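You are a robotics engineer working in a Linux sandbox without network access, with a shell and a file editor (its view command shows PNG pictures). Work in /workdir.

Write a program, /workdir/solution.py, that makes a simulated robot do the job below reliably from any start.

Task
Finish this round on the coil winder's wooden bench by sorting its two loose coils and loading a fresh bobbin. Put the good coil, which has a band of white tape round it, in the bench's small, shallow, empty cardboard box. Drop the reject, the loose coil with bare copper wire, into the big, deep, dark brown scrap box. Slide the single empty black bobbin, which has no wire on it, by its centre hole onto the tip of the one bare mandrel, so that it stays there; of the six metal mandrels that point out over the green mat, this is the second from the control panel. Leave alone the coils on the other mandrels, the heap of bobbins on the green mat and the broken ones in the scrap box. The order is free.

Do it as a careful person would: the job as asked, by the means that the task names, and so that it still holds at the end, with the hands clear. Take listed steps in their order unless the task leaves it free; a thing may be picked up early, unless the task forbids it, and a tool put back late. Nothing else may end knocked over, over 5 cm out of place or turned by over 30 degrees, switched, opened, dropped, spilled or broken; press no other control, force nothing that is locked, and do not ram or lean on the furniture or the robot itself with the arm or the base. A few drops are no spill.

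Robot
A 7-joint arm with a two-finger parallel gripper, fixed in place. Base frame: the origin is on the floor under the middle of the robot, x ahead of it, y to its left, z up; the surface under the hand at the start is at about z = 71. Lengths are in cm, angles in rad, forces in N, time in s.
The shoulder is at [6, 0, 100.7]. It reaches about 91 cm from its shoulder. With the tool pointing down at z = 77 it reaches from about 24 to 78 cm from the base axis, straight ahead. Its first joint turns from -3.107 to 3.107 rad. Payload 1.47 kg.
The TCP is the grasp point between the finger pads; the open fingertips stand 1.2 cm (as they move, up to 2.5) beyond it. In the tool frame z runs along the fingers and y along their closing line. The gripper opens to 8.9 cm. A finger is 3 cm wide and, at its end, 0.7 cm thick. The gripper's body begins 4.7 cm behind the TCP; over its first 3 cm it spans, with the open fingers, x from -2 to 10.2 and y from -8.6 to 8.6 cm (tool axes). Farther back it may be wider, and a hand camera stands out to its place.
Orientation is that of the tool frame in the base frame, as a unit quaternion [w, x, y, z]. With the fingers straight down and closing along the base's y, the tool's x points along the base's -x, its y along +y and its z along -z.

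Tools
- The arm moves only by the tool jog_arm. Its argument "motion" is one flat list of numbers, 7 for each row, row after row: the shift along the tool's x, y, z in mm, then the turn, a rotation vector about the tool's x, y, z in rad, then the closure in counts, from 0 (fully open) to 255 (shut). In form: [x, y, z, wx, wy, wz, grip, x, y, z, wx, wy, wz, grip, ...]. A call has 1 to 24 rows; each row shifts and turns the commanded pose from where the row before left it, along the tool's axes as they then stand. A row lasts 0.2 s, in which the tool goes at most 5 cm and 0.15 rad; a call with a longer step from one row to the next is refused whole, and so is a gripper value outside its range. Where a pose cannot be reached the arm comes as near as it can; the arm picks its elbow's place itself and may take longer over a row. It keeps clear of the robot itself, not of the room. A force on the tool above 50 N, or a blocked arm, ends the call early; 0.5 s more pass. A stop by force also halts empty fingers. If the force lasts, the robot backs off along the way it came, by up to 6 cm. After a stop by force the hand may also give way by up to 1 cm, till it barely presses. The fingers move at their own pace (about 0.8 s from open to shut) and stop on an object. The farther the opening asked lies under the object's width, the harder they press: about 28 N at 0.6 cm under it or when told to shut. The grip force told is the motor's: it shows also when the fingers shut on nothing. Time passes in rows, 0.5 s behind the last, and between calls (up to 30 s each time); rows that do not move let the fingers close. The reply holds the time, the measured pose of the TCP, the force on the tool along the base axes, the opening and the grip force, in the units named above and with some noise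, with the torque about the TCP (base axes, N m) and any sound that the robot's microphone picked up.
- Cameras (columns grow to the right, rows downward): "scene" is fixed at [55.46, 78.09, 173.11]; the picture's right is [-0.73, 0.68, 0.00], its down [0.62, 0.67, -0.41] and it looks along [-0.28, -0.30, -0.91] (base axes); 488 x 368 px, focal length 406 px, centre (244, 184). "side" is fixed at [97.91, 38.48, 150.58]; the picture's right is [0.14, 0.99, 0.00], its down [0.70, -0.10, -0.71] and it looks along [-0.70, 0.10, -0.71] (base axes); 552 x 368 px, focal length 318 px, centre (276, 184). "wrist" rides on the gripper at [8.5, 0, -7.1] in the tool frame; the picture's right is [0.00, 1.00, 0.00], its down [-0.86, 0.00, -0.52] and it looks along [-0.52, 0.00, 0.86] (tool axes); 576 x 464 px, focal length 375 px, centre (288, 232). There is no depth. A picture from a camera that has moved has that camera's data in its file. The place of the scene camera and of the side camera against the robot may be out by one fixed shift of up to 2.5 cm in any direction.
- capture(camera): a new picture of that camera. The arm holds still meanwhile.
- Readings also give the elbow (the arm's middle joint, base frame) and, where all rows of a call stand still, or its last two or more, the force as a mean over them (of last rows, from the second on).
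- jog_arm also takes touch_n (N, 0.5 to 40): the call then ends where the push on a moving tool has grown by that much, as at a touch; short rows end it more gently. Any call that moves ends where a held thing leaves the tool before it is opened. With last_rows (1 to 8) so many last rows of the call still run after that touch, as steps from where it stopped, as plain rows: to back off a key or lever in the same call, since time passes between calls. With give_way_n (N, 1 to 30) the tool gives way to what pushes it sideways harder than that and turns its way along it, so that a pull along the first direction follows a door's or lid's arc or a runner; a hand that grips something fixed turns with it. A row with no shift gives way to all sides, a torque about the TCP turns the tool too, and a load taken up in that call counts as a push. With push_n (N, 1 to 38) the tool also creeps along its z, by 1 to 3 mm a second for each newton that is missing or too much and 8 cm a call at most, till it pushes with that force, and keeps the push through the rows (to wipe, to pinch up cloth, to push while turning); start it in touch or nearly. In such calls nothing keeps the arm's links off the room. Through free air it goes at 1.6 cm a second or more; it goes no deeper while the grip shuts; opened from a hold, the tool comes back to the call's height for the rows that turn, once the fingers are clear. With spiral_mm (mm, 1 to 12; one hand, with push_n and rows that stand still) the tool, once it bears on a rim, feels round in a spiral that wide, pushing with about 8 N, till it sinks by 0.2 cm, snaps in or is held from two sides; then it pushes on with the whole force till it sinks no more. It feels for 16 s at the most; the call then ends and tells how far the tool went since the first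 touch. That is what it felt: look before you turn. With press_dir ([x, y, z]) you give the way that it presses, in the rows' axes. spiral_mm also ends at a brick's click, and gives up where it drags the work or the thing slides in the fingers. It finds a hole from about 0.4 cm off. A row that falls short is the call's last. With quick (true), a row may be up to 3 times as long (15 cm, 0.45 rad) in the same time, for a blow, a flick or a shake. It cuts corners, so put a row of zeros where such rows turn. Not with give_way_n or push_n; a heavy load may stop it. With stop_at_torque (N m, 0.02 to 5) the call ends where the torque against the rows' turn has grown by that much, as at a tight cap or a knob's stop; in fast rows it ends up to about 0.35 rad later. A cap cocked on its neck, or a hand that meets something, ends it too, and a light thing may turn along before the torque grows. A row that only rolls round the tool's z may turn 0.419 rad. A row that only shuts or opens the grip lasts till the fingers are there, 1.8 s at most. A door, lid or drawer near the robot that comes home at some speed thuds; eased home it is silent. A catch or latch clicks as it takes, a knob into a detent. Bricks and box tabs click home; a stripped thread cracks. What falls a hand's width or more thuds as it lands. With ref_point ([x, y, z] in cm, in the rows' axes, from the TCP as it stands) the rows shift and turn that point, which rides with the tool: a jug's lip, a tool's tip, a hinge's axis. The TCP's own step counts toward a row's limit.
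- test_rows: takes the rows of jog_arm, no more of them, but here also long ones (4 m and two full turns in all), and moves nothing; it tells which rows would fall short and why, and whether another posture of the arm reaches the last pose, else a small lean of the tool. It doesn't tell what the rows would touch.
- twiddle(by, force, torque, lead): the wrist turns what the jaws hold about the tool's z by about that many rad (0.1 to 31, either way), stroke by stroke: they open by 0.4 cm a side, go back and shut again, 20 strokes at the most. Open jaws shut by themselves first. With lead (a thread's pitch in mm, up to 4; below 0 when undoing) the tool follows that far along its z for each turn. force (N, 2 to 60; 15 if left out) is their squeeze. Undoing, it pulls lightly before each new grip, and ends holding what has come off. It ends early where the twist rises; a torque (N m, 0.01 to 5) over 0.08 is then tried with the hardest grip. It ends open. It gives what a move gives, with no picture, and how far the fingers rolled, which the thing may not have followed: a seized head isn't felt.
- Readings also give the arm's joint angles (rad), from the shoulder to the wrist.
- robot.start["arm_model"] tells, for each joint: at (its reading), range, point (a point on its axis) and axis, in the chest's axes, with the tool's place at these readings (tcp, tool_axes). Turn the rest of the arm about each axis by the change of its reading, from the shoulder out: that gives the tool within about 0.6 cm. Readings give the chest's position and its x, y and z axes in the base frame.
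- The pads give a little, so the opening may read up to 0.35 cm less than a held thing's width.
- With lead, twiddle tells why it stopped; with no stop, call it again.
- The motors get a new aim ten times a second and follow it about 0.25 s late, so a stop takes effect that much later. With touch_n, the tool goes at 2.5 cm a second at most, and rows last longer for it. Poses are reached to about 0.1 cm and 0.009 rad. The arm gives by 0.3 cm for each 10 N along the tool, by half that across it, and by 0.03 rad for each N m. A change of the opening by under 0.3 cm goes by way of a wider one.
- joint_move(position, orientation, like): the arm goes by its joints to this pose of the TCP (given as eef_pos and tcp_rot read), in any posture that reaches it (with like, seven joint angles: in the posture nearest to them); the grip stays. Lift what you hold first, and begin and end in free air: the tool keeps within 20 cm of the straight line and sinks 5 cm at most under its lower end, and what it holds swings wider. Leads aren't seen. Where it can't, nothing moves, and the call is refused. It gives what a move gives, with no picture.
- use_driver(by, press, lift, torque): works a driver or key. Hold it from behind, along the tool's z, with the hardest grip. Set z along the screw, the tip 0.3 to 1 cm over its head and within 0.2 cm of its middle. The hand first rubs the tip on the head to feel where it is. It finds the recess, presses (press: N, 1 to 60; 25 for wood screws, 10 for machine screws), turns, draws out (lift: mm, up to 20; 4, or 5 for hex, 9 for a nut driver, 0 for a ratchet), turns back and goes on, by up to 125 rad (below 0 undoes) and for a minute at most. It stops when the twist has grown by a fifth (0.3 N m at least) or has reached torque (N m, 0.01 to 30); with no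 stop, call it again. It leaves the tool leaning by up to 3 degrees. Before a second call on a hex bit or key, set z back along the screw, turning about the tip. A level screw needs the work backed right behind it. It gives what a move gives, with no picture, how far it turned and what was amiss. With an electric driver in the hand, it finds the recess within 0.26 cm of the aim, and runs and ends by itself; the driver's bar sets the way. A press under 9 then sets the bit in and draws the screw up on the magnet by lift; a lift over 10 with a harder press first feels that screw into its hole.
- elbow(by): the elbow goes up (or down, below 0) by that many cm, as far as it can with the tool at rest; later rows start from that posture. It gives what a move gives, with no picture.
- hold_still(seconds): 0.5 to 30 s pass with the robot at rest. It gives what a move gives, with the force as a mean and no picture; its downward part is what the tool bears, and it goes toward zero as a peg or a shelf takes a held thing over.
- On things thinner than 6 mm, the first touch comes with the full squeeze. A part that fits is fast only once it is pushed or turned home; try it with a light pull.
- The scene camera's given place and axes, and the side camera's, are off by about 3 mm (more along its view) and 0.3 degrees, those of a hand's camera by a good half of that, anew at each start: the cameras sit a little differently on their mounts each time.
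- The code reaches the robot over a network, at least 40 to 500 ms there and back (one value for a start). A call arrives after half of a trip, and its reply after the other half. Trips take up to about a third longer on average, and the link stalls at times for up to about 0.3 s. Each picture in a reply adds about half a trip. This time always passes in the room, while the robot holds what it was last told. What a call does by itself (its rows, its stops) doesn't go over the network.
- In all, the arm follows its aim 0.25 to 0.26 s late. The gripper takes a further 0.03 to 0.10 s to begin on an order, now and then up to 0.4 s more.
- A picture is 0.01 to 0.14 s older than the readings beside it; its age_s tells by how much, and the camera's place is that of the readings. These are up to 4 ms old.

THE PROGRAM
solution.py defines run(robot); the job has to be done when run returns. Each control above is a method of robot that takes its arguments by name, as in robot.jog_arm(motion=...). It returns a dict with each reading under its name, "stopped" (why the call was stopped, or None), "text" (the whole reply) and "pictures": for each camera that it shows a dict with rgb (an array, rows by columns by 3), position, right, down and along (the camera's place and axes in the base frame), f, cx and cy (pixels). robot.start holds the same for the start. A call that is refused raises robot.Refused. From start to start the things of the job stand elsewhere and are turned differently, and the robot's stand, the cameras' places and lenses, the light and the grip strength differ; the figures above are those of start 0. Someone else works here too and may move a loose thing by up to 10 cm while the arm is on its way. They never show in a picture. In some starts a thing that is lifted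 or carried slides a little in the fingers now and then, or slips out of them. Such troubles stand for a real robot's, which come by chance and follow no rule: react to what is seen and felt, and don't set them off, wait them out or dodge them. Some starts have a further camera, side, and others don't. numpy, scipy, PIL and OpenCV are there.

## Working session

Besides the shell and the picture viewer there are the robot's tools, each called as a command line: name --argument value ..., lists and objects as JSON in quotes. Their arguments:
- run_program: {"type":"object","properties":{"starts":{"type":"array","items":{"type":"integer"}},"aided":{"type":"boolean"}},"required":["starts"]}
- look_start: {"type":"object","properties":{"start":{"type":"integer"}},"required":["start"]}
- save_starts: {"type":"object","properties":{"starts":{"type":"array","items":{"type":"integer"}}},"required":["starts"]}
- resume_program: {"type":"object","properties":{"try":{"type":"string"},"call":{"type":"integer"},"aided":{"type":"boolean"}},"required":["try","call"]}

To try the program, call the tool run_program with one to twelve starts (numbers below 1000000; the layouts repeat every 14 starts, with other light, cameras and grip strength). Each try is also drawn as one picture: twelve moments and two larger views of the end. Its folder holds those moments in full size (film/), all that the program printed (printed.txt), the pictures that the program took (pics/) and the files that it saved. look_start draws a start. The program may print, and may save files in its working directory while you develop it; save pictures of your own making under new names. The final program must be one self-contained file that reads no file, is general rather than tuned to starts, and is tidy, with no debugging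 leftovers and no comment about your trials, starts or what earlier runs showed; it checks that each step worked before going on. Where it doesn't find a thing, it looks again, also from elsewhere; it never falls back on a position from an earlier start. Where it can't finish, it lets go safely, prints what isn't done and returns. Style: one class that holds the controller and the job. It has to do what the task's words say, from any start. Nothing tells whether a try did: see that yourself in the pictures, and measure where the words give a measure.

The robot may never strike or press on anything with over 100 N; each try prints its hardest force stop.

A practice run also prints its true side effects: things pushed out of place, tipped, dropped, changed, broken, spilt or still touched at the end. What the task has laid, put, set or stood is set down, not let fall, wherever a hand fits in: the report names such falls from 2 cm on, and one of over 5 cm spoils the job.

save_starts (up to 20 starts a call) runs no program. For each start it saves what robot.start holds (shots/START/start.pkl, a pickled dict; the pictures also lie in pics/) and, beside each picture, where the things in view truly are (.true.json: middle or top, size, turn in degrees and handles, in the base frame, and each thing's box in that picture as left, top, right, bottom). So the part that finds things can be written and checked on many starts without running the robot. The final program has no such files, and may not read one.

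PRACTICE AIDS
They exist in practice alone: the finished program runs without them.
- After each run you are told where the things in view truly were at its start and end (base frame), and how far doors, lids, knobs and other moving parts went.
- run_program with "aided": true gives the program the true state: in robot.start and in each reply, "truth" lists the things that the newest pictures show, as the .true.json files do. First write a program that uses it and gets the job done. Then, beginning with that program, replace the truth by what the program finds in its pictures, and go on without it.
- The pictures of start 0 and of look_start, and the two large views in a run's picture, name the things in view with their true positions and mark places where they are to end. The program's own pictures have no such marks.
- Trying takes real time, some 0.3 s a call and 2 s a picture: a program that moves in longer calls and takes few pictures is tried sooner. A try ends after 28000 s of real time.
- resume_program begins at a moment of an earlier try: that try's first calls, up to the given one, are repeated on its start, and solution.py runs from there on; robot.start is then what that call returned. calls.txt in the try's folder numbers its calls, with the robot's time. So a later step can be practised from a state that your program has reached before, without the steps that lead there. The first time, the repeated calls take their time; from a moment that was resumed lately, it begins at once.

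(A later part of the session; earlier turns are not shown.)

run_program --starts '[424,425,426,427,428,429,430,431,432,433,434,435]'

```text
start 424: the program ran to its end; ended at 242 s after 139 calls; force stops 0; side effects: none; picture: runs/031_start424/film.png
truly, at the start (base frame, cm): taped coil middle [37.2, 49.7, 71.9], turned -76.0 degrees; empty packing box middle [64.1, 40.0, 74.5], turned -105.0 degrees; loosely wound reject coil middle [20.8, 44.9, 71.9], turned -80.0 degrees; brown scrap box middle [5.7, 65.1, 78.0], turned 18.0 degrees; empty bobbin middle [31.9, 36.2, 71.9], turned 51.0 degrees; second side A mandrel top [32.6, 79.8, 94.1], turned 0.0 degrees; wound coil middle [22.6, 79.8, 93.7], turned 0.0 degrees; turret clamp lever middle [13.0, 82.2, 91.4], turned to -0.0 degrees (shut 0.0, open 55.0); broken bobbin middle [10.5, 60.9, 72.3], turned 14.0 degrees; emergency stop knob middle [-5.5, 81.0, 94.6], slid to 0.0 (shut 0.0, open 0.7); tape strip middle [23.7, 70.7, 80.0], turned 4.0 degrees; yellow reset button middle [-1.3, 83.0, 93.5], slid to -0.0 (shut 0.0, open 0.4); tape strip middle [25.1, 70.9, 80.0], turned 4.0 degrees; red stop button middle [2.9, 84.1, 93.3], slid to -0.0 (shut 0.0, open 0.4); tape strip length middle [23.6, 71.9, 80.0], turned to -0.1 degrees (shut 0.0, open 110.0); tape strip middle [26.5, 71.0, 80.0], turned 4.0 degrees
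truly, at the end (base frame, cm): taped coil middle [66.0, 41.0, 72.3], turned 143.0 degrees; empty packing box middle [64.1, 40.1, 74.5], turned -105.0 degrees; loosely wound reject coil middle [5.1, 62.4, 72.3], turned -42.0 degrees; brown scrap box middle [5.7, 65.1, 78.0], turned 18.0 degrees; empty bobbin middle [32.6, 79.9, 93.7], turned -94.0 degrees; second side A mandrel top [32.6, 79.8, 94.1], turned 0.0 degrees; tape strip middle [36.8, 70.6, 80.0], turned 3.0 degrees; wound coil middle [22.6, 79.8, 93.7], turned 0.0 degrees; broken bobbin middle [10.5, 60.9, 72.3], turned 14.0 degrees; tape strip middle [47.0, 70.7, 80.0], turned 4.0 degrees; wound coil middle [42.6, 79.8, 93.7], turned 0.0 degrees
truly, parts that move: turret clamp lever turns from 0 (shut) to 55 (open) degrees: -0 at the start, -0 to -0 on the way, -0 at the end; emergency stop knob slides from 0 (shut) to 7 (open) mm: 0 at the start, 0 to 0 on the way, 0 at the end; yellow reset button slides from 0 (shut) to 4 (open) mm: -0 at the start, -0 to -0 on the way, -0 at the end; red stop button slides from 0 (shut) to 4 (open) mm: -0 at the start, -0 to -0 on the way, -0 at the end; tape strip length turns from 0 (shut) to 110 (open) degrees: -0.1 at the start, -0.1 to -0.1 on the way, -0.1 at the end; green start button slides from 0 (shut) to 4 (open) mm: -0 at the start, -0 to -0 on the way, -0 at the end; tape strip length turns from 0 (shut) to 110 (open) degrees: -0.1 at the start, -0.1 to -0.1 on the way, -0.1 at the end; tape strip length turns from 0 (shut) to 110 (open) degrees: -0.1 at the start, -0.1 to -0.1 on the way, -0.1 at the end

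start 425: the program ran to its end; ended at 252 s after 137 calls; force stops 0; side effects: none; picture: runs/031_start425/film.png
truly, at the start (base frame, cm): taped coil middle [41.8, 65.0, 71.9], turned -174.0 degrees; empty packing box middle [65.9, 45.7, 74.5], turned -140.0 degrees; loosely wound reject coil middle [18.7, 52.9, 71.9], turned -51.0 degrees; brown scrap box middle [4.8, 68.7, 78.0], turned 87.0 degrees; empty bobbin middle [36.5, 48.6, 71.9], turned 72.0 degrees; second side A mandrel top [37.6, 79.8, 94.1], turned 0.0 degrees
truly, at the end (base frame, cm): taped coil middle [67.8, 48.1, 72.3], turned 62.0 degrees; empty packing box middle [65.9, 45.7, 74.5], turned -140.0 degrees; loosely wound reject coil middle [7.2, 66.9, 72.3], turned -47.0 degrees; brown scrap box middle [4.8, 68.7, 78.0], turned 87.0 degrees; empty bobbin middle [37.6, 79.9, 93.7], turned -95.0 degrees; second side A mandrel top [37.6, 79.8, 94.1], turned 0.0 degrees; tape strip middle [34.4, 70.8, 80.0], turned 4.0 degrees; tape strip middle [38.8, 70.7, 80.0], turned 3.0 degrees; tape strip middle [40.2, 70.8, 80.0], turned 3.0 degrees; tape strip middle [28.7, 70.7, 80.0], turned 4.0 degrees; tape strip middle [41.8, 70.6, 80.0], turned 3.0 degrees; tape strip middle [46.1, 70.7, 80.0], turned 3.0 degrees; wound coil middle [27.6, 79.8, 93.7], turned 0.0 degrees; tape strip middle [52.0, 70.7, 80.0], turned 4.0 degrees; tape strip middle [53.5, 70.7, 80.0], turned 4.0 degrees; wound coil middle [47.6, 79.8, 93.7], turned 0.0 degrees
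truly, parts that move: turret clamp lever turns from 0 (shut) to 55 (open) degrees: -0 at the start, -0 to -0 on the way, -0 at the end; red stop button slides from 0 (shut) to 4 (open) mm: -0 at the start, -0 to -0 on the way, -0 at the end; green start button slides from 0 (shut) to 4 (open) mm: -0 at the start, -0 to -0 on the way, -0 at the end; emergency stop knob slides from 0 (shut) to 7 (open) mm: 0 at the start, 0 to 0 on the way, 0 at the end; yellow reset button slides from 0 (shut) to 4 (open) mm: -0 at the start, -0 to -0 on the way, -0 at the end; tape strip length turns from 0 (shut) to 110 (open) degrees: -0.1 at the start, -0.1 to -0.1 on the way, -0.1 at the end; tape strip length turns from 0 (shut) to 110 (open) degrees: 0.1 at the start, 0.1 to 0.1 on the way, 0.1 at the end; tape strip length turns from 0 (shut) to 110 (open) degrees: -0.1 at the start, -0.1 to -0.1 on the way, -0.1 at the end

start 426: the program ran to its end; ended at 286 s after 140 calls; force stops 0; side effects: none; picture: runs/031_start426/film.png
truly, at the start (base frame, cm): taped coil middle [40.6, 48.2, 71.9], turned -158.0 degrees; empty packing box middle [51.4, 34.0, 74.5], turned -24.0 degrees; loosely wound reject coil middle [33.4, 45.2, 71.9], turned -120.0 degrees; brown scrap box middle [9.8, 62.3, 78.0], turned -17.0 degrees; empty bobbin middle [36.2, 28.0, 71.9], turned -56.0 degrees; second side A mandrel top [37.6, 74.8, 94.1], turned 0.0 degrees; emergency stop knob middle [-0.5, 76.0, 94.6], slid to 0.0 (shut 0.0, open 0.7); yellow reset button middle [3.7, 78.0, 93.5], slid to -0.0 (shut 0.0, open 0.4); red stop button middle [7.9, 79.1, 93.3], slid to -0.0 (shut 0.0, open 0.4); turret clamp lever middle [18.0, 77.2, 91.4], turned to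 -0.0 degrees (shut 0.0, open 55.0); green start button middle [12.5, 80.4, 93.1], slid to -0.0 (shut 0.0, open 0.4); wound coil middle [27.6, 74.8, 93.7], turned 0.0 degrees; broken bobbin middle [11.3, 56.1, 72.3], turned -21.0 degrees; tape strip middle [28.7, 65.7, 80.0], turned 4.0 degrees; tape strip length middle [28.6, 66.9, 80.0], turned to -0.1 degrees (shut 0.0, open 110.0); tape strip length middle [28.5, 68.1, 80.0], turned to 0.1 degrees (shut 0.0, open 110.0)
truly, at the end (base frame, cm): taped coil middle [51.2, 34.0, 72.3], turned 179.0 degrees; empty packing box middle [51.4, 34.0, 74.5], turned -24.0 degrees; loosely wound reject coil middle [5.8, 61.3, 72.3], turned -24.0 degrees; brown scrap box middle [9.8, 62.3, 78.0], turned -17.0 degrees; empty bobbin middle [37.6, 74.9, 93.7], turned 0.0 degrees; second side A mandrel top [37.6, 74.8, 94.1], turned 0.0 degrees; wound coil middle [27.6, 74.8, 93.7], turned 0.0 degrees; wound coil middle [47.6, 74.8, 93.7], turned 0.0 degrees; broken bobbin middle [11.3, 56.1, 72.3], turned -21.0 degrees
truly, parts that move: emergency stop knob slides from 0 (shut) to 7 (open) mm: 0 at the start, 0 to 0 on the way, 0 at the end; yellow reset button slides from 0 (shut) to 4 (open) mm: -0 at the start, -0 to -0 on the way, -0 at the end; red stop button slides from 0 (shut) to 4 (open) mm: -0 at the start, -0 to -0 on the way, -0 at the end; turret clamp lever turns from 0 (shut) to 55 (open) degrees: -0 at the start, -0 to -0 on the way, -0 at the end; green start button slides from 0 (shut) to 4 (open) mm: -0 at the start, -0 to -0 on the way, -0 at the end; tape strip length turns from 0 (shut) to 110 (open) degrees: -0.1 at the start, -0.1 to -0.1 on the way, -0.1 at the end; tape strip length turns from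 0 (shut) to 110 (open) degrees: 0.1 at the start, 0.1 to 0.1 on the way, 0.1 at the end; tape strip length turns from 0 (shut) to 110 (open) degrees: -0.1 at the start, -0.1 to -0.1 on the way, -0.1 at the end

start 427: the program ran to its end; ended at 272 s after 146 calls; force stops 0; side effects: none; picture: runs/031_start427/film.png
truly, at the start (base frame, cm): taped coil middle [42.6, 57.8, 71.9], turned 20.0 degrees; empty packing box middle [53.6, 40.0, 74.5], turned 108.0 degrees; loosely wound reject coil middle [22.1, 56.1, 71.9], turned -170.0 degrees; brown scrap box middle [7.2, 66.7, 78.0], turned -1.0 degrees; empty bobbin middle [36.3, 52.1, 71.9], turned 168.0 degrees; second side A mandrel top [37.6, 74.8, 94.1], turned 0.0 degrees; emergency stop knob middle [-0.5, 76.0, 94.6], slid to 0.0 (shut 0.0, open 0.7)
truly, at the end (base frame, cm): taped coil middle [45.2, 35.7, 72.3], turned 131.0 degrees; empty packing box middle [45.2, 35.6, 74.5], turned 108.0 degrees; loosely wound reject coil middle [5.6, 64.4, 72.3], turned 146.0 degrees; brown scrap box middle [7.2, 66.7, 78.0], turned -1.0 degrees; empty bobbin middle [37.6, 74.9, 93.7], turned 89.0 degrees; second side A mandrel top [37.6, 74.8, 94.1], turned 0.0 degrees; wound coil middle [27.6, 74.8, 93.7], turned 0.0 degrees; wound coil middle [47.6, 74.8, 93.7], turned 0.0 degrees; turret clamp lever middle [18.0, 77.2, 91.4], turned to -0.0 degrees (shut 0.0, open 55.0); wound coil middle [57.6, 74.8, 93.7], turned 0.0 degrees; broken bobbin middle [10.3, 61.1, 72.3], turned -5.0 degrees; green start button middle [12.5, 80.4, 93.1], slid to -0.0 (shut 0.0, open 0.4)
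truly, parts that move: emergency stop knob slides from 0 (shut) to 7 (open) mm: 0 at the start, 0 to 0 on the way, 0 at the end; yellow reset button slides from 0 (shut) to 4 (open) mm: -0 at the start, -0 to -0 on the way, -0 at the end; red stop button slides from 0 (shut) to 4 (open) mm: -0 at the start, -0 to -0 on the way, -0 at the end; green start button slides from 0 (shut) to 4 (open) mm: -0 at the start, -0 to -0 on the way, -0 at the end; turret clamp lever turns from 0 (shut) to 55 (open) degrees: -0 at the start, -0 to -0 on the way, -0 at the end; tape strip end turns from 0 (shut) to 110 (open) degrees: -0 at the start, -0 to 71.7 on the way, 61.6 at the end; tape strip length turns from 0 (shut) to 110 (open) degrees: -0.1 at the start, -0.1 to -0.1 on the way, -0.1 at the end; tape strip length turns from 0 (shut) to 110 (open) degrees: -0.1 at the start, -0.1 to -0.1 on the way, -0.1 at the end

start 428: the program ran to its end; ended at 260 s after 138 calls; force stops 0; side effects: none; picture: runs/031_start428/film.png
truly, at the start (base frame, cm): taped coil middle [42.2, -37.4, 71.9], turned 56.0 degrees; empty packing box middle [28.8, -73.1, 74.5], turned 15.0 degrees; loosely wound reject coil middle [30.2, -14.8, 71.9], turned -170.0 degrees; brown scrap box middle [50.9, -6.2, 78.0], turned -76.0 degrees; empty bobbin middle [26.9, -31.2, 71.9], turned 131.0 degrees; second side A mandrel top [69.8, -32.6, 94.1], turned -90.0 degrees; wound coil middle [69.8, -22.6, 93.7], turned -90.0 degrees; tape strip middle [60.7, -23.7, 80.0], turned -86.0 degrees; tape strip middle [60.9, -25.1, 80.0], turned -86.0 degrees; tape strip middle [61.0, -26.5, 80.0], turned -86.0 degrees; tape strip middle [60.9, -28.0, 80.0], turned -86.0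 degrees; tape strip middle [60.8, -29.4, 80.0], turned -86.0 degrees; tape strip length middle [61.9, -23.6, 80.0], turned to -0.1 degrees (shut 0.0, open 110.0); tape strip length middle [62.1, -25.0, 80.0], turned to -0.1 degrees (shut 0.0, open 110.0); tape strip middle [60.9, -30.9, 80.0], turned -86.0 degrees; tape strip length middle [62.2, -26.5, 80.0], turned to -0.1 degrees (shut 0.0, open 110.0)
truly, at the end (base frame, cm): taped coil middle [29.5, -75.6, 72.3], turned 30.0 degrees; empty packing box middle [28.8, -73.1, 74.5], turned 14.0 degrees; loosely wound reject coil middle [48.3, -5.8, 72.3], turned -147.0 degrees; brown scrap box middle [50.9, -6.2, 78.0], turned -76.0 degrees; empty bobbin middle [69.9, -32.6, 93.7], turned 1.0 degrees; second side A mandrel top [69.8, -32.6, 94.1], turned -90.0 degrees; tape strip middle [60.6, -36.8, 80.0], turned -87.0 degrees; broken bobbin middle [46.3, -10.6, 72.3], turned -80.0 degrees; wound coil middle [69.8, -22.6, 93.7], turned -90.0 degrees; tape strip middle [60.7, -47.0, 80.0], turned -86.0 degrees; tape strip middle [60.7, -48.5, 80.0], turned -86.0 degrees; wound coil middle [69.8, -42.6, 93.7], turned -90.0 degrees; tape strip length middle [65.5, -23.3, 80.0], turned to -0.0 degrees (shut 0.0, open 110.0); tape strip length middle [66.7, -23.2, 80.0], turned to 0.0 degrees (shut 0.0, open 110.0)
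truly, parts that move: tape strip length turns from 0 (shut) to 110 (open) degrees: -0.1 at the start, -0.1 to -0.1 on the way, -0.1 at the end; tape strip length turns from 0 (shut) to 110 (open) degrees: -0.1 at the start, -0.1 to -0.1 on the way, -0.1 at the end; tape strip length turns from 0 (shut) to 110 (open) degrees: -0.1 at the start, -0.1 to -0.1 on the way, -0.1 at the end; turret clamp lever turns from 0 (shut) to 55 (open) degrees: -0 at the start, -0 to -0 on the way, -0 at the end; tape strip length turns from 0 (shut) to 110 (open) degrees: 0.1 at the start, 0.1 to 0.1 on the way, 0.1 at the end; emergency stop knob slides from 0 (shut) to 7 (open) mm: 0 at the start, 0 to 0 on the way, 0 at the end; yellow reset button slides from 0 (shut) to 4 (open) mm: -0 at the start, -0 to -0 on the way, -0 at the end; red stop button slides from 0 (shut) to 4 (open) mm: -0 at the start, -0 to -0 on the way, -0 at the end

start 429: the program ran to its end; ended at 242 s after 141 calls; force stops 0; side effects: none; picture: runs/031_start429/film.png
truly, at the start (base frame, cm): taped coil middle [45.9, -41.8, 71.9], turned 136.0 degrees; empty packing box middle [29.1, -57.0, 74.5], turned 56.0 degrees; loosely wound reject coil middle [36.4, -21.1, 71.9], turned -132.0 degrees; brown scrap box middle [61.0, -7.0, 78.0], turned -95.0 degrees; empty bobbin middle [31.8, -35.0, 71.9], turned -136.0 degrees; second side A mandrel top [69.8, -37.6, 94.1], turned -90.0 degrees; emergency stop knob middle [71.0, 0.4, 94.6], slid to 0.0 (shut 0.0, open 0.7); yellow reset button middle [73.0, -3.7, 93.5], slid to -0.0 (shut 0.0, open 0.4); red stop button middle [74.1, -8.0, 93.3], slid to -0.0 (shut 0.0, open 0.4); green start button middle [75.4, -12.5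, 93.1], slid to -0.0 (shut 0.0, open 0.4); turret clamp lever middle [72.2, -18.0, 91.4], turned to -0.0 degrees (shut 0.0, open 55.0); broken bobbin middle [55.2, -9.7, 72.3], turned -99.0 degrees; wound coil middle [69.8, -27.6, 93.7], turned -90.0 degrees; broken bobbin middle [63.6, -8.0, 72.3], turned -59.0 degrees
truly, at the end (base frame, cm): taped coil middle [29.4, -56.8, 72.3], turned 79.0 degrees; empty packing box middle [29.1, -57.0, 74.5], turned 56.0 degrees; loosely wound reject coil middle [58.9, -5.0, 72.3], turned -169.0 degrees; brown scrap box middle [61.0, -7.0, 78.0], turned -95.0 degrees; empty bobbin middle [69.9, -37.6, 93.7], turned -90.0 degrees; second side A mandrel top [69.8, -37.6, 94.1], turned -90.0 degrees; tape strip middle [60.7, -38.8, 80.0], turned -87.0 degrees; tape strip middle [60.6, -41.8, 80.0], turned -87.0 degrees; wound coil middle [69.8, -27.6, 93.7], turned -90.0 degrees; tape strip middle [60.6, -52.0, 80.0], turned -86.0 degrees; tape strip middle [60.7, -53.5, 80.0], turned -86.0 degrees; wound coil middle [69.8, -47.6, 93.7], turned -90.0 degrees
truly, parts that move: emergency stop knob slides from 0 (shut) to 7 (open) mm: 0 at the start, 0 to 0 on the way, 0 at the end; yellow reset button slides from 0 (shut) to 4 (open) mm: -0 at the start, -0 to -0 on the way, -0 at the end; red stop button slides from 0 (shut) to 4 (open) mm: -0 at the start, -0 to -0 on the way, -0 at the end; green start button slides from 0 (shut) to 4 (open) mm: -0 at the start, -0 to -0 on the way, -0 at the end; turret clamp lever turns from 0 (shut) to 55 (open) degrees: -0 at the start, -0 to -0 on the way, -0 at the end; tape strip length turns from 0 (shut) to 110 (open) degrees: -0.1 at the start, -0.1 to -0.1 on the way, -0.1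 at the end; tape strip length turns from 0 (shut) to 110 (open) degrees: -0.1 at the start, -0.1 to -0.1 on the way, -0.1 at the end; tape strip length turns from 0 (shut) to 110 (open) degrees: 0.1 at the start, 0.1 to 0.1 on the way, 0.1 at the end

start 430: the program ran to its end; ended at 262 s after 147 calls; force stops 0; side effects: none; picture: runs/031_start430/film.png
truly, at the start (base frame, cm): taped coil middle [52.7, 43.6, 71.9], turned 130.0 degrees; empty packing box middle [41.8, 18.0, 74.5], turned 123.0 degrees; loosely wound reject coil middle [35.6, 39.7, 71.9], turned 54.0 degrees; brown scrap box middle [34.8, 68.9, 78.0], turned 39.0 degrees; empty bobbin middle [30.7, 31.3, 71.9], turned -91.0 degrees; second side A mandrel top [58.2, 54.6, 94.1], turned -45.0 degrees; emergency stop knob middle [32.2, 82.3, 94.6], slid to 0.0 (shut 0.0, open 0.7); yellow reset button middle [36.5, 80.8, 93.5], slid to -0.0 (shut 0.0, open 0.4); wound coil middle [51.2, 61.7, 93.7], turned -45.0 degrees; turret clamp lever middle [46.0, 70.1, 91.4], turned to -0.0 degrees (shut 0.0, open 55.0); red stop button middle [40.3, 78.6, 93.3], slid to -0.0 (shut 0.0, open 0.4)
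truly, at the end (base frame, cm): taped coil middle [41.2, 17.9, 72.3], turned 100.0 degrees; empty packing box middle [41.8, 18.0, 74.5], turned 123.0 degrees; loosely wound reject coil middle [35.6, 66.2, 72.3], turned -66.0 degrees; brown scrap box middle [34.8, 68.9, 78.0], turned 39.0 degrees; empty bobbin middle [58.3, 54.7, 93.7], turned 45.0 degrees; second side A mandrel top [58.2, 54.6, 94.1], turned -45.0 degrees; wound coil middle [51.2, 61.7, 93.7], turned -45.0 degrees; wound coil middle [65.3, 47.5, 93.7], turned -45.0 degrees
truly, parts that move: emergency stop knob slides from 0 (shut) to 7 (open) mm: 0 at the start, 0 to 0 on the way, 0 at the end; yellow reset button slides from 0 (shut) to 4 (open) mm: -0 at the start, -0 to -0 on the way, -0 at the end; turret clamp lever turns from 0 (shut) to 55 (open) degrees: -0 at the start, -0 to -0 on the way, -0 at the end; red stop button slides from 0 (shut) to 4 (open) mm: -0 at the start, -0 to -0 on the way, -0 at the end; green start button slides from 0 (shut) to 4 (open) mm: -0 at the start, -0 to -0 on the way, -0 at the end; tape strip length turns from 0 (shut) to 110 (open) degrees: -0.1 at the start, -0.1 to -0.1 on the way, -0.1 at the end; tape strip length turns from 0 (shut) to 110 (open) degrees: 0.1 at the start, 0.1 to 0.1 on the way, 0.1 at the end; tape strip length turns from 0 (shut) to 110 (open) degrees: -0.1 at the start, -0.1 to -0.1 on the way, -0.1 at the end

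start 431: the program ran to its end; ended at 327 s after 153 calls; force stops 0; side effects: none; picture: runs/031_start431/film.png
truly, at the start (base frame, cm): taped coil middle [48.4, -42.1, 71.9], turned 82.0 degrees; empty packing box middle [29.0, -58.6, 74.5], turned -114.0 degrees; loosely wound reject coil middle [43.9, -24.0, 71.9], turned -87.0 degrees; brown scrap box middle [60.0, -9.8, 78.0], turned -2.0 degrees; empty bobbin middle [27.6, -36.2, 71.9], turned 106.0 degrees; second side A mandrel top [69.8, -37.6, 94.1], turned -90.0 degrees
truly, at the end (base frame, cm): taped coil middle [29.0, -58.5, 72.3], turned -1.0 degrees; empty packing box middle [29.0, -58.6, 74.5], turned -114.0 degrees; loosely wound reject coil middle [59.3, -13.2, 72.3], turned -46.0 degrees; brown scrap box middle [60.0, -9.8, 78.0], turned -2.0 degrees; empty bobbin middle [69.9, -37.6, 93.7], turned 90.0 degrees; second side A mandrel top [69.8, -37.6, 94.1], turned -90.0 degrees; tape strip middle [60.8, -34.4, 80.0], turned -86.0 degrees; tape strip middle [60.7, -38.8, 80.0], turned -87.0 degrees; tape strip middle [60.8, -40.3, 80.0], turned -87.0 degrees; tape strip middle [60.7, -28.7, 80.0], turned -86.0 degrees; tape strip middle [60.6, -41.8, 80.0], turned -87.0 degrees; tape strip middle [60.8, -44.7, 80.0], turned -87.0 degrees; tape strip middle [60.7, -46.2, 80.0], turned -87.0 degrees; tape strip middle [60.9, -49.1, 80.0], turned -86.0 degrees; tape strip middle [60.8, -50.6, 80.0], turned -86.0 degrees; wound coil middle [69.8, -27.6, 93.7], turned -90.0 degrees
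truly, parts that move: tape strip length turns from 0 (shut) to 110 (open) degrees: -0.1 at the start, -0.1 to -0.1 on the way, -0.1 at the end; tape strip length turns from 0 (shut) to 110 (open) degrees: -0.1 at the start, -0.1 to -0.1 on the way, -0.1 at the end; tape strip length turns from 0 (shut) to 110 (open) degrees: -0.1 at the start, -0.1 to -0.1 on the way, -0.1 at the end; tape strip length turns from 0 (shut) to 110 (open) degrees: -0.1 at the start, -0.1 to -0.1 on the way, -0.1 at the end; emergency stop knob slides from 0 (shut) to 7 (open) mm: 0 at the start, 0 to 0 on the way, 0 at the end; yellow reset button slides from 0 (shut) to 4 (open) mm: -0 at the start, -0 to -0 on the way, -0 at the end; turret clamp lever turns from 0 (shut) to 55 (open) degrees: -0 at the start, -0 to -0 on the way, -0 at the end; red stop button slides from 0 (shut) to 4 (open) mm: -0 at the start, -0 to -0 on the way, -0 at the end

start 432: the program ran to its end; ended at 262 s after 139 calls; force stops 0; side effects: none; picture: runs/031_start432/film.png
truly, at the start (base frame, cm): taped coil middle [42.7, 45.2, 71.9], turned -46.0 degrees; empty packing box middle [68.1, 33.7, 74.5], turned 180.0 degrees; loosely wound reject coil middle [16.6, 39.9, 71.9], turned -47.0 degrees; brown scrap box middle [7.1, 58.2, 78.0], turned 67.0 degrees; empty bobbin middle [37.2, 33.9, 71.9], turned -124.0 degrees; second side A mandrel top [37.6, 74.8, 94.1], turned 0.0 degrees
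truly, at the end (base frame, cm): taped coil middle [69.6, 35.1, 72.3], turned -67.0 degrees; empty packing box middle [68.1, 33.7, 74.5], turned 180.0 degrees; loosely wound reject coil middle [8.6, 55.8, 72.3], turned 22.0 degrees; brown scrap box middle [7.1, 58.2, 78.0], turned 67.0 degrees; empty bobbin middle [37.6, 74.9, 93.7], turned 89.0 degrees; second side A mandrel top [37.6, 74.8, 94.1], turned 0.0 degrees; tape strip middle [38.8, 65.7, 80.0], turned 3.0 degrees; tape strip middle [35.9, 65.9, 80.0], turned 4.0 degrees; tape strip middle [37.4, 65.9, 80.0], turned 4.0 degrees; tape strip middle [40.2, 65.8, 80.0], turned 3.0 degrees; tape strip middle [41.8, 65.6, 80.0], turned 3.0 degrees; tape strip length middle [34.3, 67.0, 80.0], turned to -0.1 degrees (shut 0.0, open 110.0); tape strip length middle [38.7, 66.9, 80.0], turned to -0.1 degrees (shut 0.0, open 110.0); tape strip length middle [35.8, 67.2, 80.0], turned to -0.1 degrees (shut 0.0, open 110.0); tape strip length middle [32.9, 67.1, 80.0], turned to -0.1 degrees (shut 0.0, open 110.0); tape strip length middle [37.3, 67.1, 80.0], turned to -0.1 degrees (shut 0.0, open 110.0)
truly, parts that move: tape strip length turns from 0 (shut) to 110 (open) degrees: -0.1 at the start, -0.1 to -0.1 on the way, -0.1 at the end; tape strip length turns from 0 (shut) to 110 (open) degrees: -0.1 at the start, -0.1 to -0.1 on the way, -0.1 at the end; tape strip length turns from 0 (shut) to 110 (open) degrees: -0.1 at the start, -0.1 to -0.1 on the way, -0.1 at the end; tape strip length turns from 0 (shut) to 110 (open) degrees: -0.1 at the start, -0.1 to -0.1 on the way, -0.1 at the end; tape strip length turns from 0 (shut) to 110 (open) degrees: -0.1 at the start, -0.1 to -0.1 on the way, -0.1 at the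 end; tape strip length turns from 0 (shut) to 110 (open) degrees: -0.1 at the start, -0.1 to -0.1 on the way, -0.1 at the end; tape strip length turns from 0 (shut) to 110 (open) degrees: -0.1 at the start, -0.1 to -0.1 on the way, -0.1 at the end; tape strip length turns from 0 (shut) to 110 (open) degrees: -0.1 at the start, -0.1 to -0.1 on the way, -0.1 at the end

start 433: the program ran to its end; ended at 295 s after 138 calls; force stops 0; side effects: none; picture: runs/031_start433/film.png
truly, at the start (base frame, cm): taped coil middle [34.8, 41.3, 71.9], turned 136.0 degrees; empty packing box middle [50.6, 34.0, 74.5], turned 7.0 degrees; loosely wound reject coil middle [12.6, 35.6, 71.9], turned 23.0 degrees; brown scrap box middle [6.4, 55.6, 78.0], turned -105.0 degrees; empty bobbin middle [26.2, 32.3, 71.9], turned 40.0 degrees; second side A mandrel top [32.6, 74.8, 94.1], turned 0.0 degrees
truly, at the end (base frame, cm): taped coil middle [50.8, 33.8, 72.3], turned 120.0 degrees; empty packing box middle [50.6, 34.0, 74.5], turned 7.0 degrees; loosely wound reject coil middle [4.2, 60.1, 72.7], turned 154.0 degrees; brown scrap box middle [6.4, 55.6, 78.0], turned -105.0 degrees; empty bobbin middle [32.6, 74.9, 93.7], turned 0.0 degrees; second side A mandrel top [32.6, 74.8, 94.1], turned 0.0 degrees; tape strip middle [33.8, 65.7, 80.0], turned 3.0 degrees; tape strip middle [36.8, 65.6, 80.0], turned 3.0 degrees; broken bobbin middle [9.0, 48.7, 72.3], turned -29.0 degrees; wound coil middle [22.6, 74.8, 93.7], turned 0.0 degrees; tape strip middle [47.0, 65.7, 80.0], turned 4.0 degrees; broken bobbin middle [8.8, 54.1, 72.3], turned -69.0 degrees; wound coil middle [42.6, 74.8, 93.7], turned 0.0 degrees
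truly, parts that move: emergency stop knob slides from 0 (shut) to 7 (open) mm: 0 at the start, 0 to 0 on the way, 0 at the end; turret clamp lever turns from 0 (shut) to 55 (open) degrees: -0 at the start, -0 to -0 on the way, -0 at the end; yellow reset button slides from 0 (shut) to 4 (open) mm: -0 at the start, -0 to -0 on the way, -0 at the end; red stop button slides from 0 (shut) to 4 (open) mm: -0 at the start, -0 to -0 on the way, -0 at the end; green start button slides from 0 (shut) to 4 (open) mm: -0 at the start, -0 to -0 on the way, -0 at the end; tape strip length turns from 0 (shut) to 110 (open) degrees: -0.1 at the start, -0.1 to -0.1 on the way, -0.1 at the end; tape strip length turns from 0 (shut) to 110 (open) degrees: -0.1 at the start, -0.1 to -0.1 on the way, -0.1 at the end; tape strip length turns from 0 (shut) to 110 (open) degrees: -0.1 at the start, -0.1 to -0.1 on the way, -0.1 at the end

start 434: the program ran to its end; ended at 238 s after 140 calls; force stops 0; side effects: none; picture: runs/031_start434/film.png
truly, at the start (base frame, cm): taped coil middle [37.8, 61.4, 71.9], turned -130.0 degrees; empty packing box middle [62.8, 42.0, 74.5], turned 169.0 degrees; loosely wound reject coil middle [20.6, 49.4, 71.9], turned 113.0 degrees; brown scrap box middle [10.2, 72.2, 78.0], turned -97.0 degrees; empty bobbin middle [32.7, 40.2, 71.9], turned 53.0 degrees; second side A mandrel top [37.6, 79.8, 94.1], turned 0.0 degrees
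truly, at the end (base frame, cm): taped coil middle [62.2, 39.6, 72.3], turned 169.0 degrees; empty packing box middle [62.8, 42.0, 74.5], turned 169.0 degrees; loosely wound reject coil middle [9.0, 76.9, 72.6], turned 29.0 degrees; brown scrap box middle [10.2, 72.2, 78.0], turned -97.0 degrees; empty bobbin middle [37.6, 79.9, 93.7], turned -91.0 degrees; second side A mandrel top [37.6, 79.8, 94.1], turned 0.0 degrees; tape strip middle [34.4, 70.8, 80.0], turned 4.0 degrees; tape strip middle [38.8, 70.7, 80.0], turned 3.0 degrees; tape strip middle [28.7, 70.7, 80.0], turned 4.0 degrees; tape strip middle [41.8, 70.6, 80.0], turned 3.0 degrees; tape strip middle [46.1, 70.7, 80.0], turned 3.0 degrees; wound coil middle [27.6, 79.8, 93.7], turned 0.0 degrees; tape strip middle [52.0, 70.7, 80.0], turned 4.0 degrees; tape strip middle [53.5, 70.7, 80.0], turned 4.0 degrees; wound coil middle [47.6, 79.8, 93.7], turned 0.0 degrees
truly, parts that move: turret clamp lever turns from 0 (shut) to 55 (open) degrees: -0 at the start, -0 to -0 on the way, -0 at the end; red stop button slides from 0 (shut) to 4 (open) mm: -0 at the start, -0 to -0 on the way, -0 at the end; emergency stop knob slides from 0 (shut) to 7 (open) mm: 0 at the start, 0 to 0 on the way, 0 at the end; green start button slides from 0 (shut) to 4 (open) mm: -0 at the start, -0 to -0 on the way, -0 at the end; yellow reset button slides from 0 (shut) to 4 (open) mm: -0 at the start, -0 to -0 on the way, -0 at the end; tape strip length turns from 0 (shut) to 110 (open) degrees: -0.1 at the start, -0.1 to -0 on the way, -0 at the end; tape strip length turns from 0 (shut) to 110 (open) degrees: -0.1 at the start, -0.1 to -0.1 on the way, -0.1 at the end; tape strip length turns from 0 (shut) to 110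 (open) degrees: -0.1 at the start, -0.1 to -0.1 on the way, -0.1 at the end

start 435: the program ran to its end; ended at 248 s after 135 calls; force stops 0; side effects: none; picture: runs/031_start435/film.png
truly, at the start (base frame, cm): taped coil middle [41.1, 49.0, 71.9], turned -30.0 degrees; empty packing box middle [60.3, 36.4, 74.5], turned -128.0 degrees; loosely wound reject coil middle [30.2, 43.3, 71.9], turned 140.0 degrees; brown scrap box middle [3.8, 57.6, 78.0], turned 70.0 degrees; empty bobbin middle [34.8, 27.7, 71.9], turned -7.0 degrees; second side A mandrel top [37.6, 74.8, 94.1], turned 0.0 degrees; emergency stop knob middle [-0.5, 76.0, 94.6], slid to 0.0 (shut 0.0, open 0.7); yellow reset button middle [3.7, 78.0, 93.5], slid to -0.0 (shut 0.0, open 0.4); red stop button middle [7.9, 79.1, 93.3], slid to -0.0 (shut 0.0, open 0.4); turret clamp lever middle [18.0, 77.2, 91.4], turned to -0.0 degrees (shut 0.0, open 55.0); wound coil middle [27.6, 74.8, 93.7], turned 0.0 degrees; green start button middle [12.5, 80.4, 93.1], slid to -0.0 (shut 0.0, open 0.4); broken bobbin middle [10.1, 58.8, 72.3], turned 66.0 degrees
truly, at the end (base frame, cm): taped coil middle [60.1, 36.2, 72.3], turned -105.0 degrees; empty packing box middle [60.3, 36.4, 74.5], turned -128.0 degrees; loosely wound reject coil middle [5.4, 55.3, 72.3], turned 161.0 degrees; brown scrap box middle [3.8, 57.6, 78.0], turned 70.0 degrees; empty bobbin middle [37.6, 74.9, 93.7], turned 0.0 degrees; second side A mandrel top [37.6, 74.8, 94.1], turned 0.0 degrees; tape strip middle [38.8, 65.7, 80.0], turned 3.0 degrees; tape strip middle [41.8, 65.6, 80.0], turned 3.0 degrees; wound coil middle [27.6, 74.8, 93.7], turned 0.0 degrees; tape strip middle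 [52.0, 65.7, 80.0], turned 4.0 degrees; wound coil middle [47.6, 74.8, 93.7], turned 0.0 degrees
truly, parts that move: emergency stop knob slides from 0 (shut) to 7 (open) mm: 0 at the start, 0 to 0 on the way, 0 at the end; yellow reset button slides from 0 (shut) to 4 (open) mm: -0 at the start, -0 to -0 on the way, -0 at the end; red stop button slides from 0 (shut) to 4 (open) mm: -0 at the start, -0 to -0 on the way, -0 at the end; turret clamp lever turns from 0 (shut) to 55 (open) degrees: -0 at the start, -0 to -0 on the way, -0 at the end; green start button slides from 0 (shut) to 4 (open) mm: -0 at the start, -0 to -0 on the way, -0 at the end; tape strip length turns from 0 (shut) to 110 (open) degrees: -0.1 at the start, -0.1 to -0.1 on the way, -0.1 at the end; tape strip length turns from 0 (shut) to 110 (open) degrees: -0.1 at the start, -0.1 to -0.1 on the way, -0.1 at the end; tape strip length turns from 0 (shut) to 110 (open) degrees: -0.1 at the start, -0.1 to -0.1 on the way, -0.1 at the end
```

```bash
cd /workdir && for d in runs/031_*; do echo "=== $d"; grep -E '^\!\!|\[stop|into the|depth|hop failed|no plans' $d/log.txt | cut -c1-190; done
```

```text
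=== runs/031_start424
   into the packing box 0 [ 45.23 -28.86  74.37] tw -1.3 lean 0.20 room 2.2 [ 0.61  0.83 -0.01  1.16  0.01  0.94  1.25]
   [stop 76.3] stopped in row 2: the force on the tool changed by as much a [65.36, 40.86, 74.25] 2.36
   into the scrap box 0 [-15.03  -7.43  82.62] tw -0.9 lean 0.00 room 2.8 [ 1.57  0.55  0.02  1.36 -0.01  1.23  0.87]
  p022 depth_on_mandrel depth_on_mandrel push_home
   depth 0.649990050677048
  p023 depth_on_mandrel depth_on_mandrel push_home
   depth 1.9359569168928032
!! good coil: done
!! reject coil: done
!! empty bobbin: done
=== runs/031_start425
   into the packing box 0 [ 42.45 -22.55  74.6 ] tw -1.1 lean 0.40 room 2.3 [ 0.67  0.93 -0.01  1.07  0.01  0.74  1.12]
   into the scrap box 0 [-17.9   -2.87  82.62] tw -2.4 lean 0.00 room 2.5 [ 1.54  0.79  0.03  0.97 -0.02  1.38  2.39]
  p022 depth_on_mandrel depth_on_mandrel push_home
   depth 0.6439499105098274
  p023 depth_on_mandrel depth_on_mandrel push_home
   depth 1.8564281205591449
!! good coil: done
!! reject coil: done
!! empty bobbin: done
=== runs/031_start426
   into the packing box 0 [ 26.51 -30.78  74.02] tw 0.9 lean 0.00 room 2.0 [ 0.62  0.41  0.02  1.79 -0.01  0.94 -0.89]
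   [stop 81.8] stopped in row 3: the force on the tool changed by as much a [51.28, 33.77, 73.99] 2.55
   hop failed [ 1.5   0.   -0.    1.94  0.05  0.7  -0.1 ] [ 0.93  0.    0.57  1.94  0.05  0.7  -0.1 ]
   into the scrap box 0 [-18.64  -3.45  82.62] tw 1.3 lean 0.00 room 2.8 [ 1.54  0.51  0.04  1.43 -0.02  1.21 -1.27]
  p022 depth_on_mandrel depth_on_mandrel push_home
   depth 0.7342366062813095
  p023 depth_on_mandrel depth_on_mandrel push_home
   depth 1.9674712393505647
!! good coil: done
!! reject coil: done
!! empty bobbin: done
=== runs/031_start427
   into the packing box 0 [ 28.75 -24.64  74.02] tw -0.8 lean 0.00 room 2.0 [ 0.67  0.6   0.04  1.49 -0.02  1.05  0.78]
!! box moved?
   into the packing box 0 [ 20.43 -28.99  74.02] tw -0.0 lean 0.00 room 2.0 [ 0.74  0.31 -0.01  1.94  0.01  0.89  0.01]
   [stop 98.6] stopped in row 3: the force on the tool changed by as much a [45.25, 35.73, 73.98] 2.56
   into the scrap box 0 [-19.33  -0.3   82.62] tw -2.0 lean 0.00 room 2.7 [ 1.59  0.64 -0.02  1.22  0.02  1.28  1.97]
  p025 depth_on_mandrel depth_on_mandrel push_home
   depth 0.6387601288771136
  p026 depth_on_mandrel depth_on_mandrel push_home
   depth 1.8499382154263546
!! good coil: done
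!! reject coil: done
!! empty bobbin: done
=== runs/031_start428
   into the packing box 0 [ 54.52 -30.74  74.6 ] tw 0.3 lean 0.40 room 1.8 [-1.26  0.95 -0.01  1.03  0.01  0.76 -0.35]
   into the scrap box 0 [-14.77 -11.43  82.62] tw -0.8 lean 0.00 room 2.8 [-0.15 -0.11  0.03  2.24  0.    1.01  0.82]
  p022 depth_on_mandrel depth_on_mandrel push_home
   depth 0.8183726014094208
  p023 depth_on_mandrel depth_on_mandrel push_home
   depth 1.8521417379821024
!! good coil: done
!! reject coil: done
!! empty bobbin: done
=== runs/031_start429
   into the packing box 0 [ 31.98 -30.47  74.02] tw 1.0 lean 0.00 room 2.0 [-1.17  0.58 -0.02  1.53  0.01  1.03 -0.99]
   [stop 76.4] stopped in row 3: the force on the tool changed by as much a [29.38, -56.73, 73.96] 2.56
   into the scrap box 0 [-19.69  -0.97  82.62] tw -1.6 lean 0.00 room 2.8 [-0.1   0.23  0.01  1.84 -0.01  1.07  1.56]
  p022 depth_on_mandrel depth_on_mandrel push_home
   depth 0.704533137563838
  p023 depth_on_mandrel depth_on_mandrel push_home
   depth 1.939540781131737
!! good coil: done
!! reject coil: done
!! empty bobbin: done
=== runs/031_start430
   into the packing box 0 [ 26.86 -27.63  74.02] tw -0.3 lean 0.00 room 2.0 [ 0.5  -0.08 -0.04  2.44 -0.01  0.79  0.3 ]
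   [stop 89.1] stopped in row 3: the force on the tool changed by as much a [41.96, 18.04, 74.78] 2.58
   into the scrap box 0 [-11.91   1.29  82.97] tw 2.3 lean 0.20 room 2.3 [ 1.16  0.81  0.04  1.   -0.13  1.15 -2.21]
  p023 depth_on_mandrel depth_on_mandrel push_home
   depth 0.7356600137823814
  p024 depth_on_mandrel depth_on_mandrel push_home
   depth 1.8681352323054756
!! good coil: done
!! reject coil: done
!! empty bobbin: done
=== runs/031_start431
   into the packing box 0 [ 33.54 -30.96  74.02] tw 1.2 lean 0.00 room 2.0 [-1.19  0.62 -0.01  1.45  0.01  1.07 -1.18]
   [stop 116.5] stopped in row 3: the force on the tool changed by as much a [28.75, -58.45, 74.17] 2.36
   into the scrap box 0 [-12.91  -1.44  82.62] tw -2.2 lean 0.00 room 2.5 [-0.22  0.24 -0.01  1.82  0.    1.08  2.16]
  p024 depth_on_mandrel depth_on_mandrel push_home
   depth 0.7107942522601796
  p025 depth_on_mandrel depth_on_mandrel push_home
   depth 1.9016836472883696
!! good coil: done
!! reject coil: done
!! empty bobbin: done
=== runs/031_start432
   into the packing box 0 [ 44.25 -29.91  74.37] tw 1.5 lean 0.20 room 1.9 [ 0.53  0.85 -0.04  1.13  0.04  0.96 -1.48]
   [stop 77.8] stopped in row 2: the force on the tool changed by as much a [69.23, 34.92, 74.22] 2.37
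   into the scrap box 0 [-16.29  -9.06  82.62] tw -1.1 lean 0.00 room 2.5 [ 1.49  0.32  0.04  1.71 -0.01  1.11  1.15]
  p022 depth_on_mandrel depth_on_mandrel push_home
   depth 0.8597219671946295
  p023 depth_on_mandrel depth_on_mandrel push_home
   depth 1.8696963687377124
!! good coil: done
!! reject coil: done
!! empty bobbin: done
=== runs/031_start433
   into the packing box 0 [ 30.62 -30.97  74.02] tw 1.4 lean 0.00 room 2.1 [ 0.67  0.41 -0.03  1.79  0.02  0.94 -1.45]
   [stop 89.9] stopped in row 3: the force on the tool changed by as much a [50.81, 33.91, 73.98] 2.34
   into the scrap box 0 [-14.92  -6.6   79.2 ] tw -0.7 lean 0.40 room 2.5 [ 1.55  0.16  0.04  2.07 -0.04  0.51  0.69]
  p022 depth_on_mandrel depth_on_mandrel push_home
   depth 0.7231195896612312
  p023 depth_on_mandrel depth_on_mandrel push_home
   depth 1.8614516400846532
!! good coil: done
!! reject coil: done
!! empty bobbin: done
=== runs/031_start434
   into the packing box 0 [ 37.39 -30.06  74.02] tw -2.4 lean 0.00 room 1.8 [ 0.62  0.91 -0.02  0.97  0.02  1.27  2.37]
   [stop 75.9] stopped in row 3: the force on the tool changed by as much a [62.24, 39.7, 73.98] 2.55
   into the scrap box 0 [-16.75   3.45  85.2 ] tw 2.7 lean 0.40 room 2.1 [ 1.54  0.66  0.    1.33  0.01  0.75 -2.67]
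  p022 depth_on_mandrel depth_on_mandrel push_home
   depth 0.8525681695844358
  p023 depth_on_mandrel depth_on_mandrel push_home
   depth 1.918162324803485
!! good coil: done
!! reject coil: done
!! empty bobbin: done
=== runs/031_start435
   into the packing box 0 [ 35.28 -28.59  74.02] tw -0.9 lean 0.00 room 2.0 [0.59 0.72 0.   1.3  0.   1.12 0.86]
   [stop 76.6] stopped in row 3: the force on the tool changed by as much a [60.07, 36.25, 74.31] 2.53
   into the scrap box 0 [-19.44  -9.58  82.62] tw -0.4 lean 0.00 room 2.8 [ 1.54  0.29  0.04  1.74 -0.01  1.1   0.35]
  p022 depth_on_mandrel depth_on_mandrel push_home
   depth 0.6359226618200899
  p023 depth_on_mandrel depth_on_mandrel push_home
   depth 1.9363829419887526
!! good coil: done
!! reject coil: done
!! empty bobbin: donegrep: warning: stray \ before !
grep: warning: stray \ before !
grep: warning: stray \ before !
grep: warning: stray \ before !
grep: warning: stray \ before !
grep: warning: stray \ before !
grep: warning: stray \ before !
grep: warning: stray \ before !
grep: warning: stray \ before !
grep: warning: stray \ before !
grep: warning: stray \ before !
grep: warning: stray \ before !
grep: warning: stray \ before !
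grep: warning: stray \ before !
grep: warning: stray \ before !
grep: warning: stray \ before !
grep: warning: stray \ before !
grep: warning: stray \ before !
grep: warning: stray \ before !
grep: warning: stray \ before !
grep: warning: stray \ before !
grep: warning: stray \ before !
grep: warning: stray \ before !
grep: warning: stray \ before !
```

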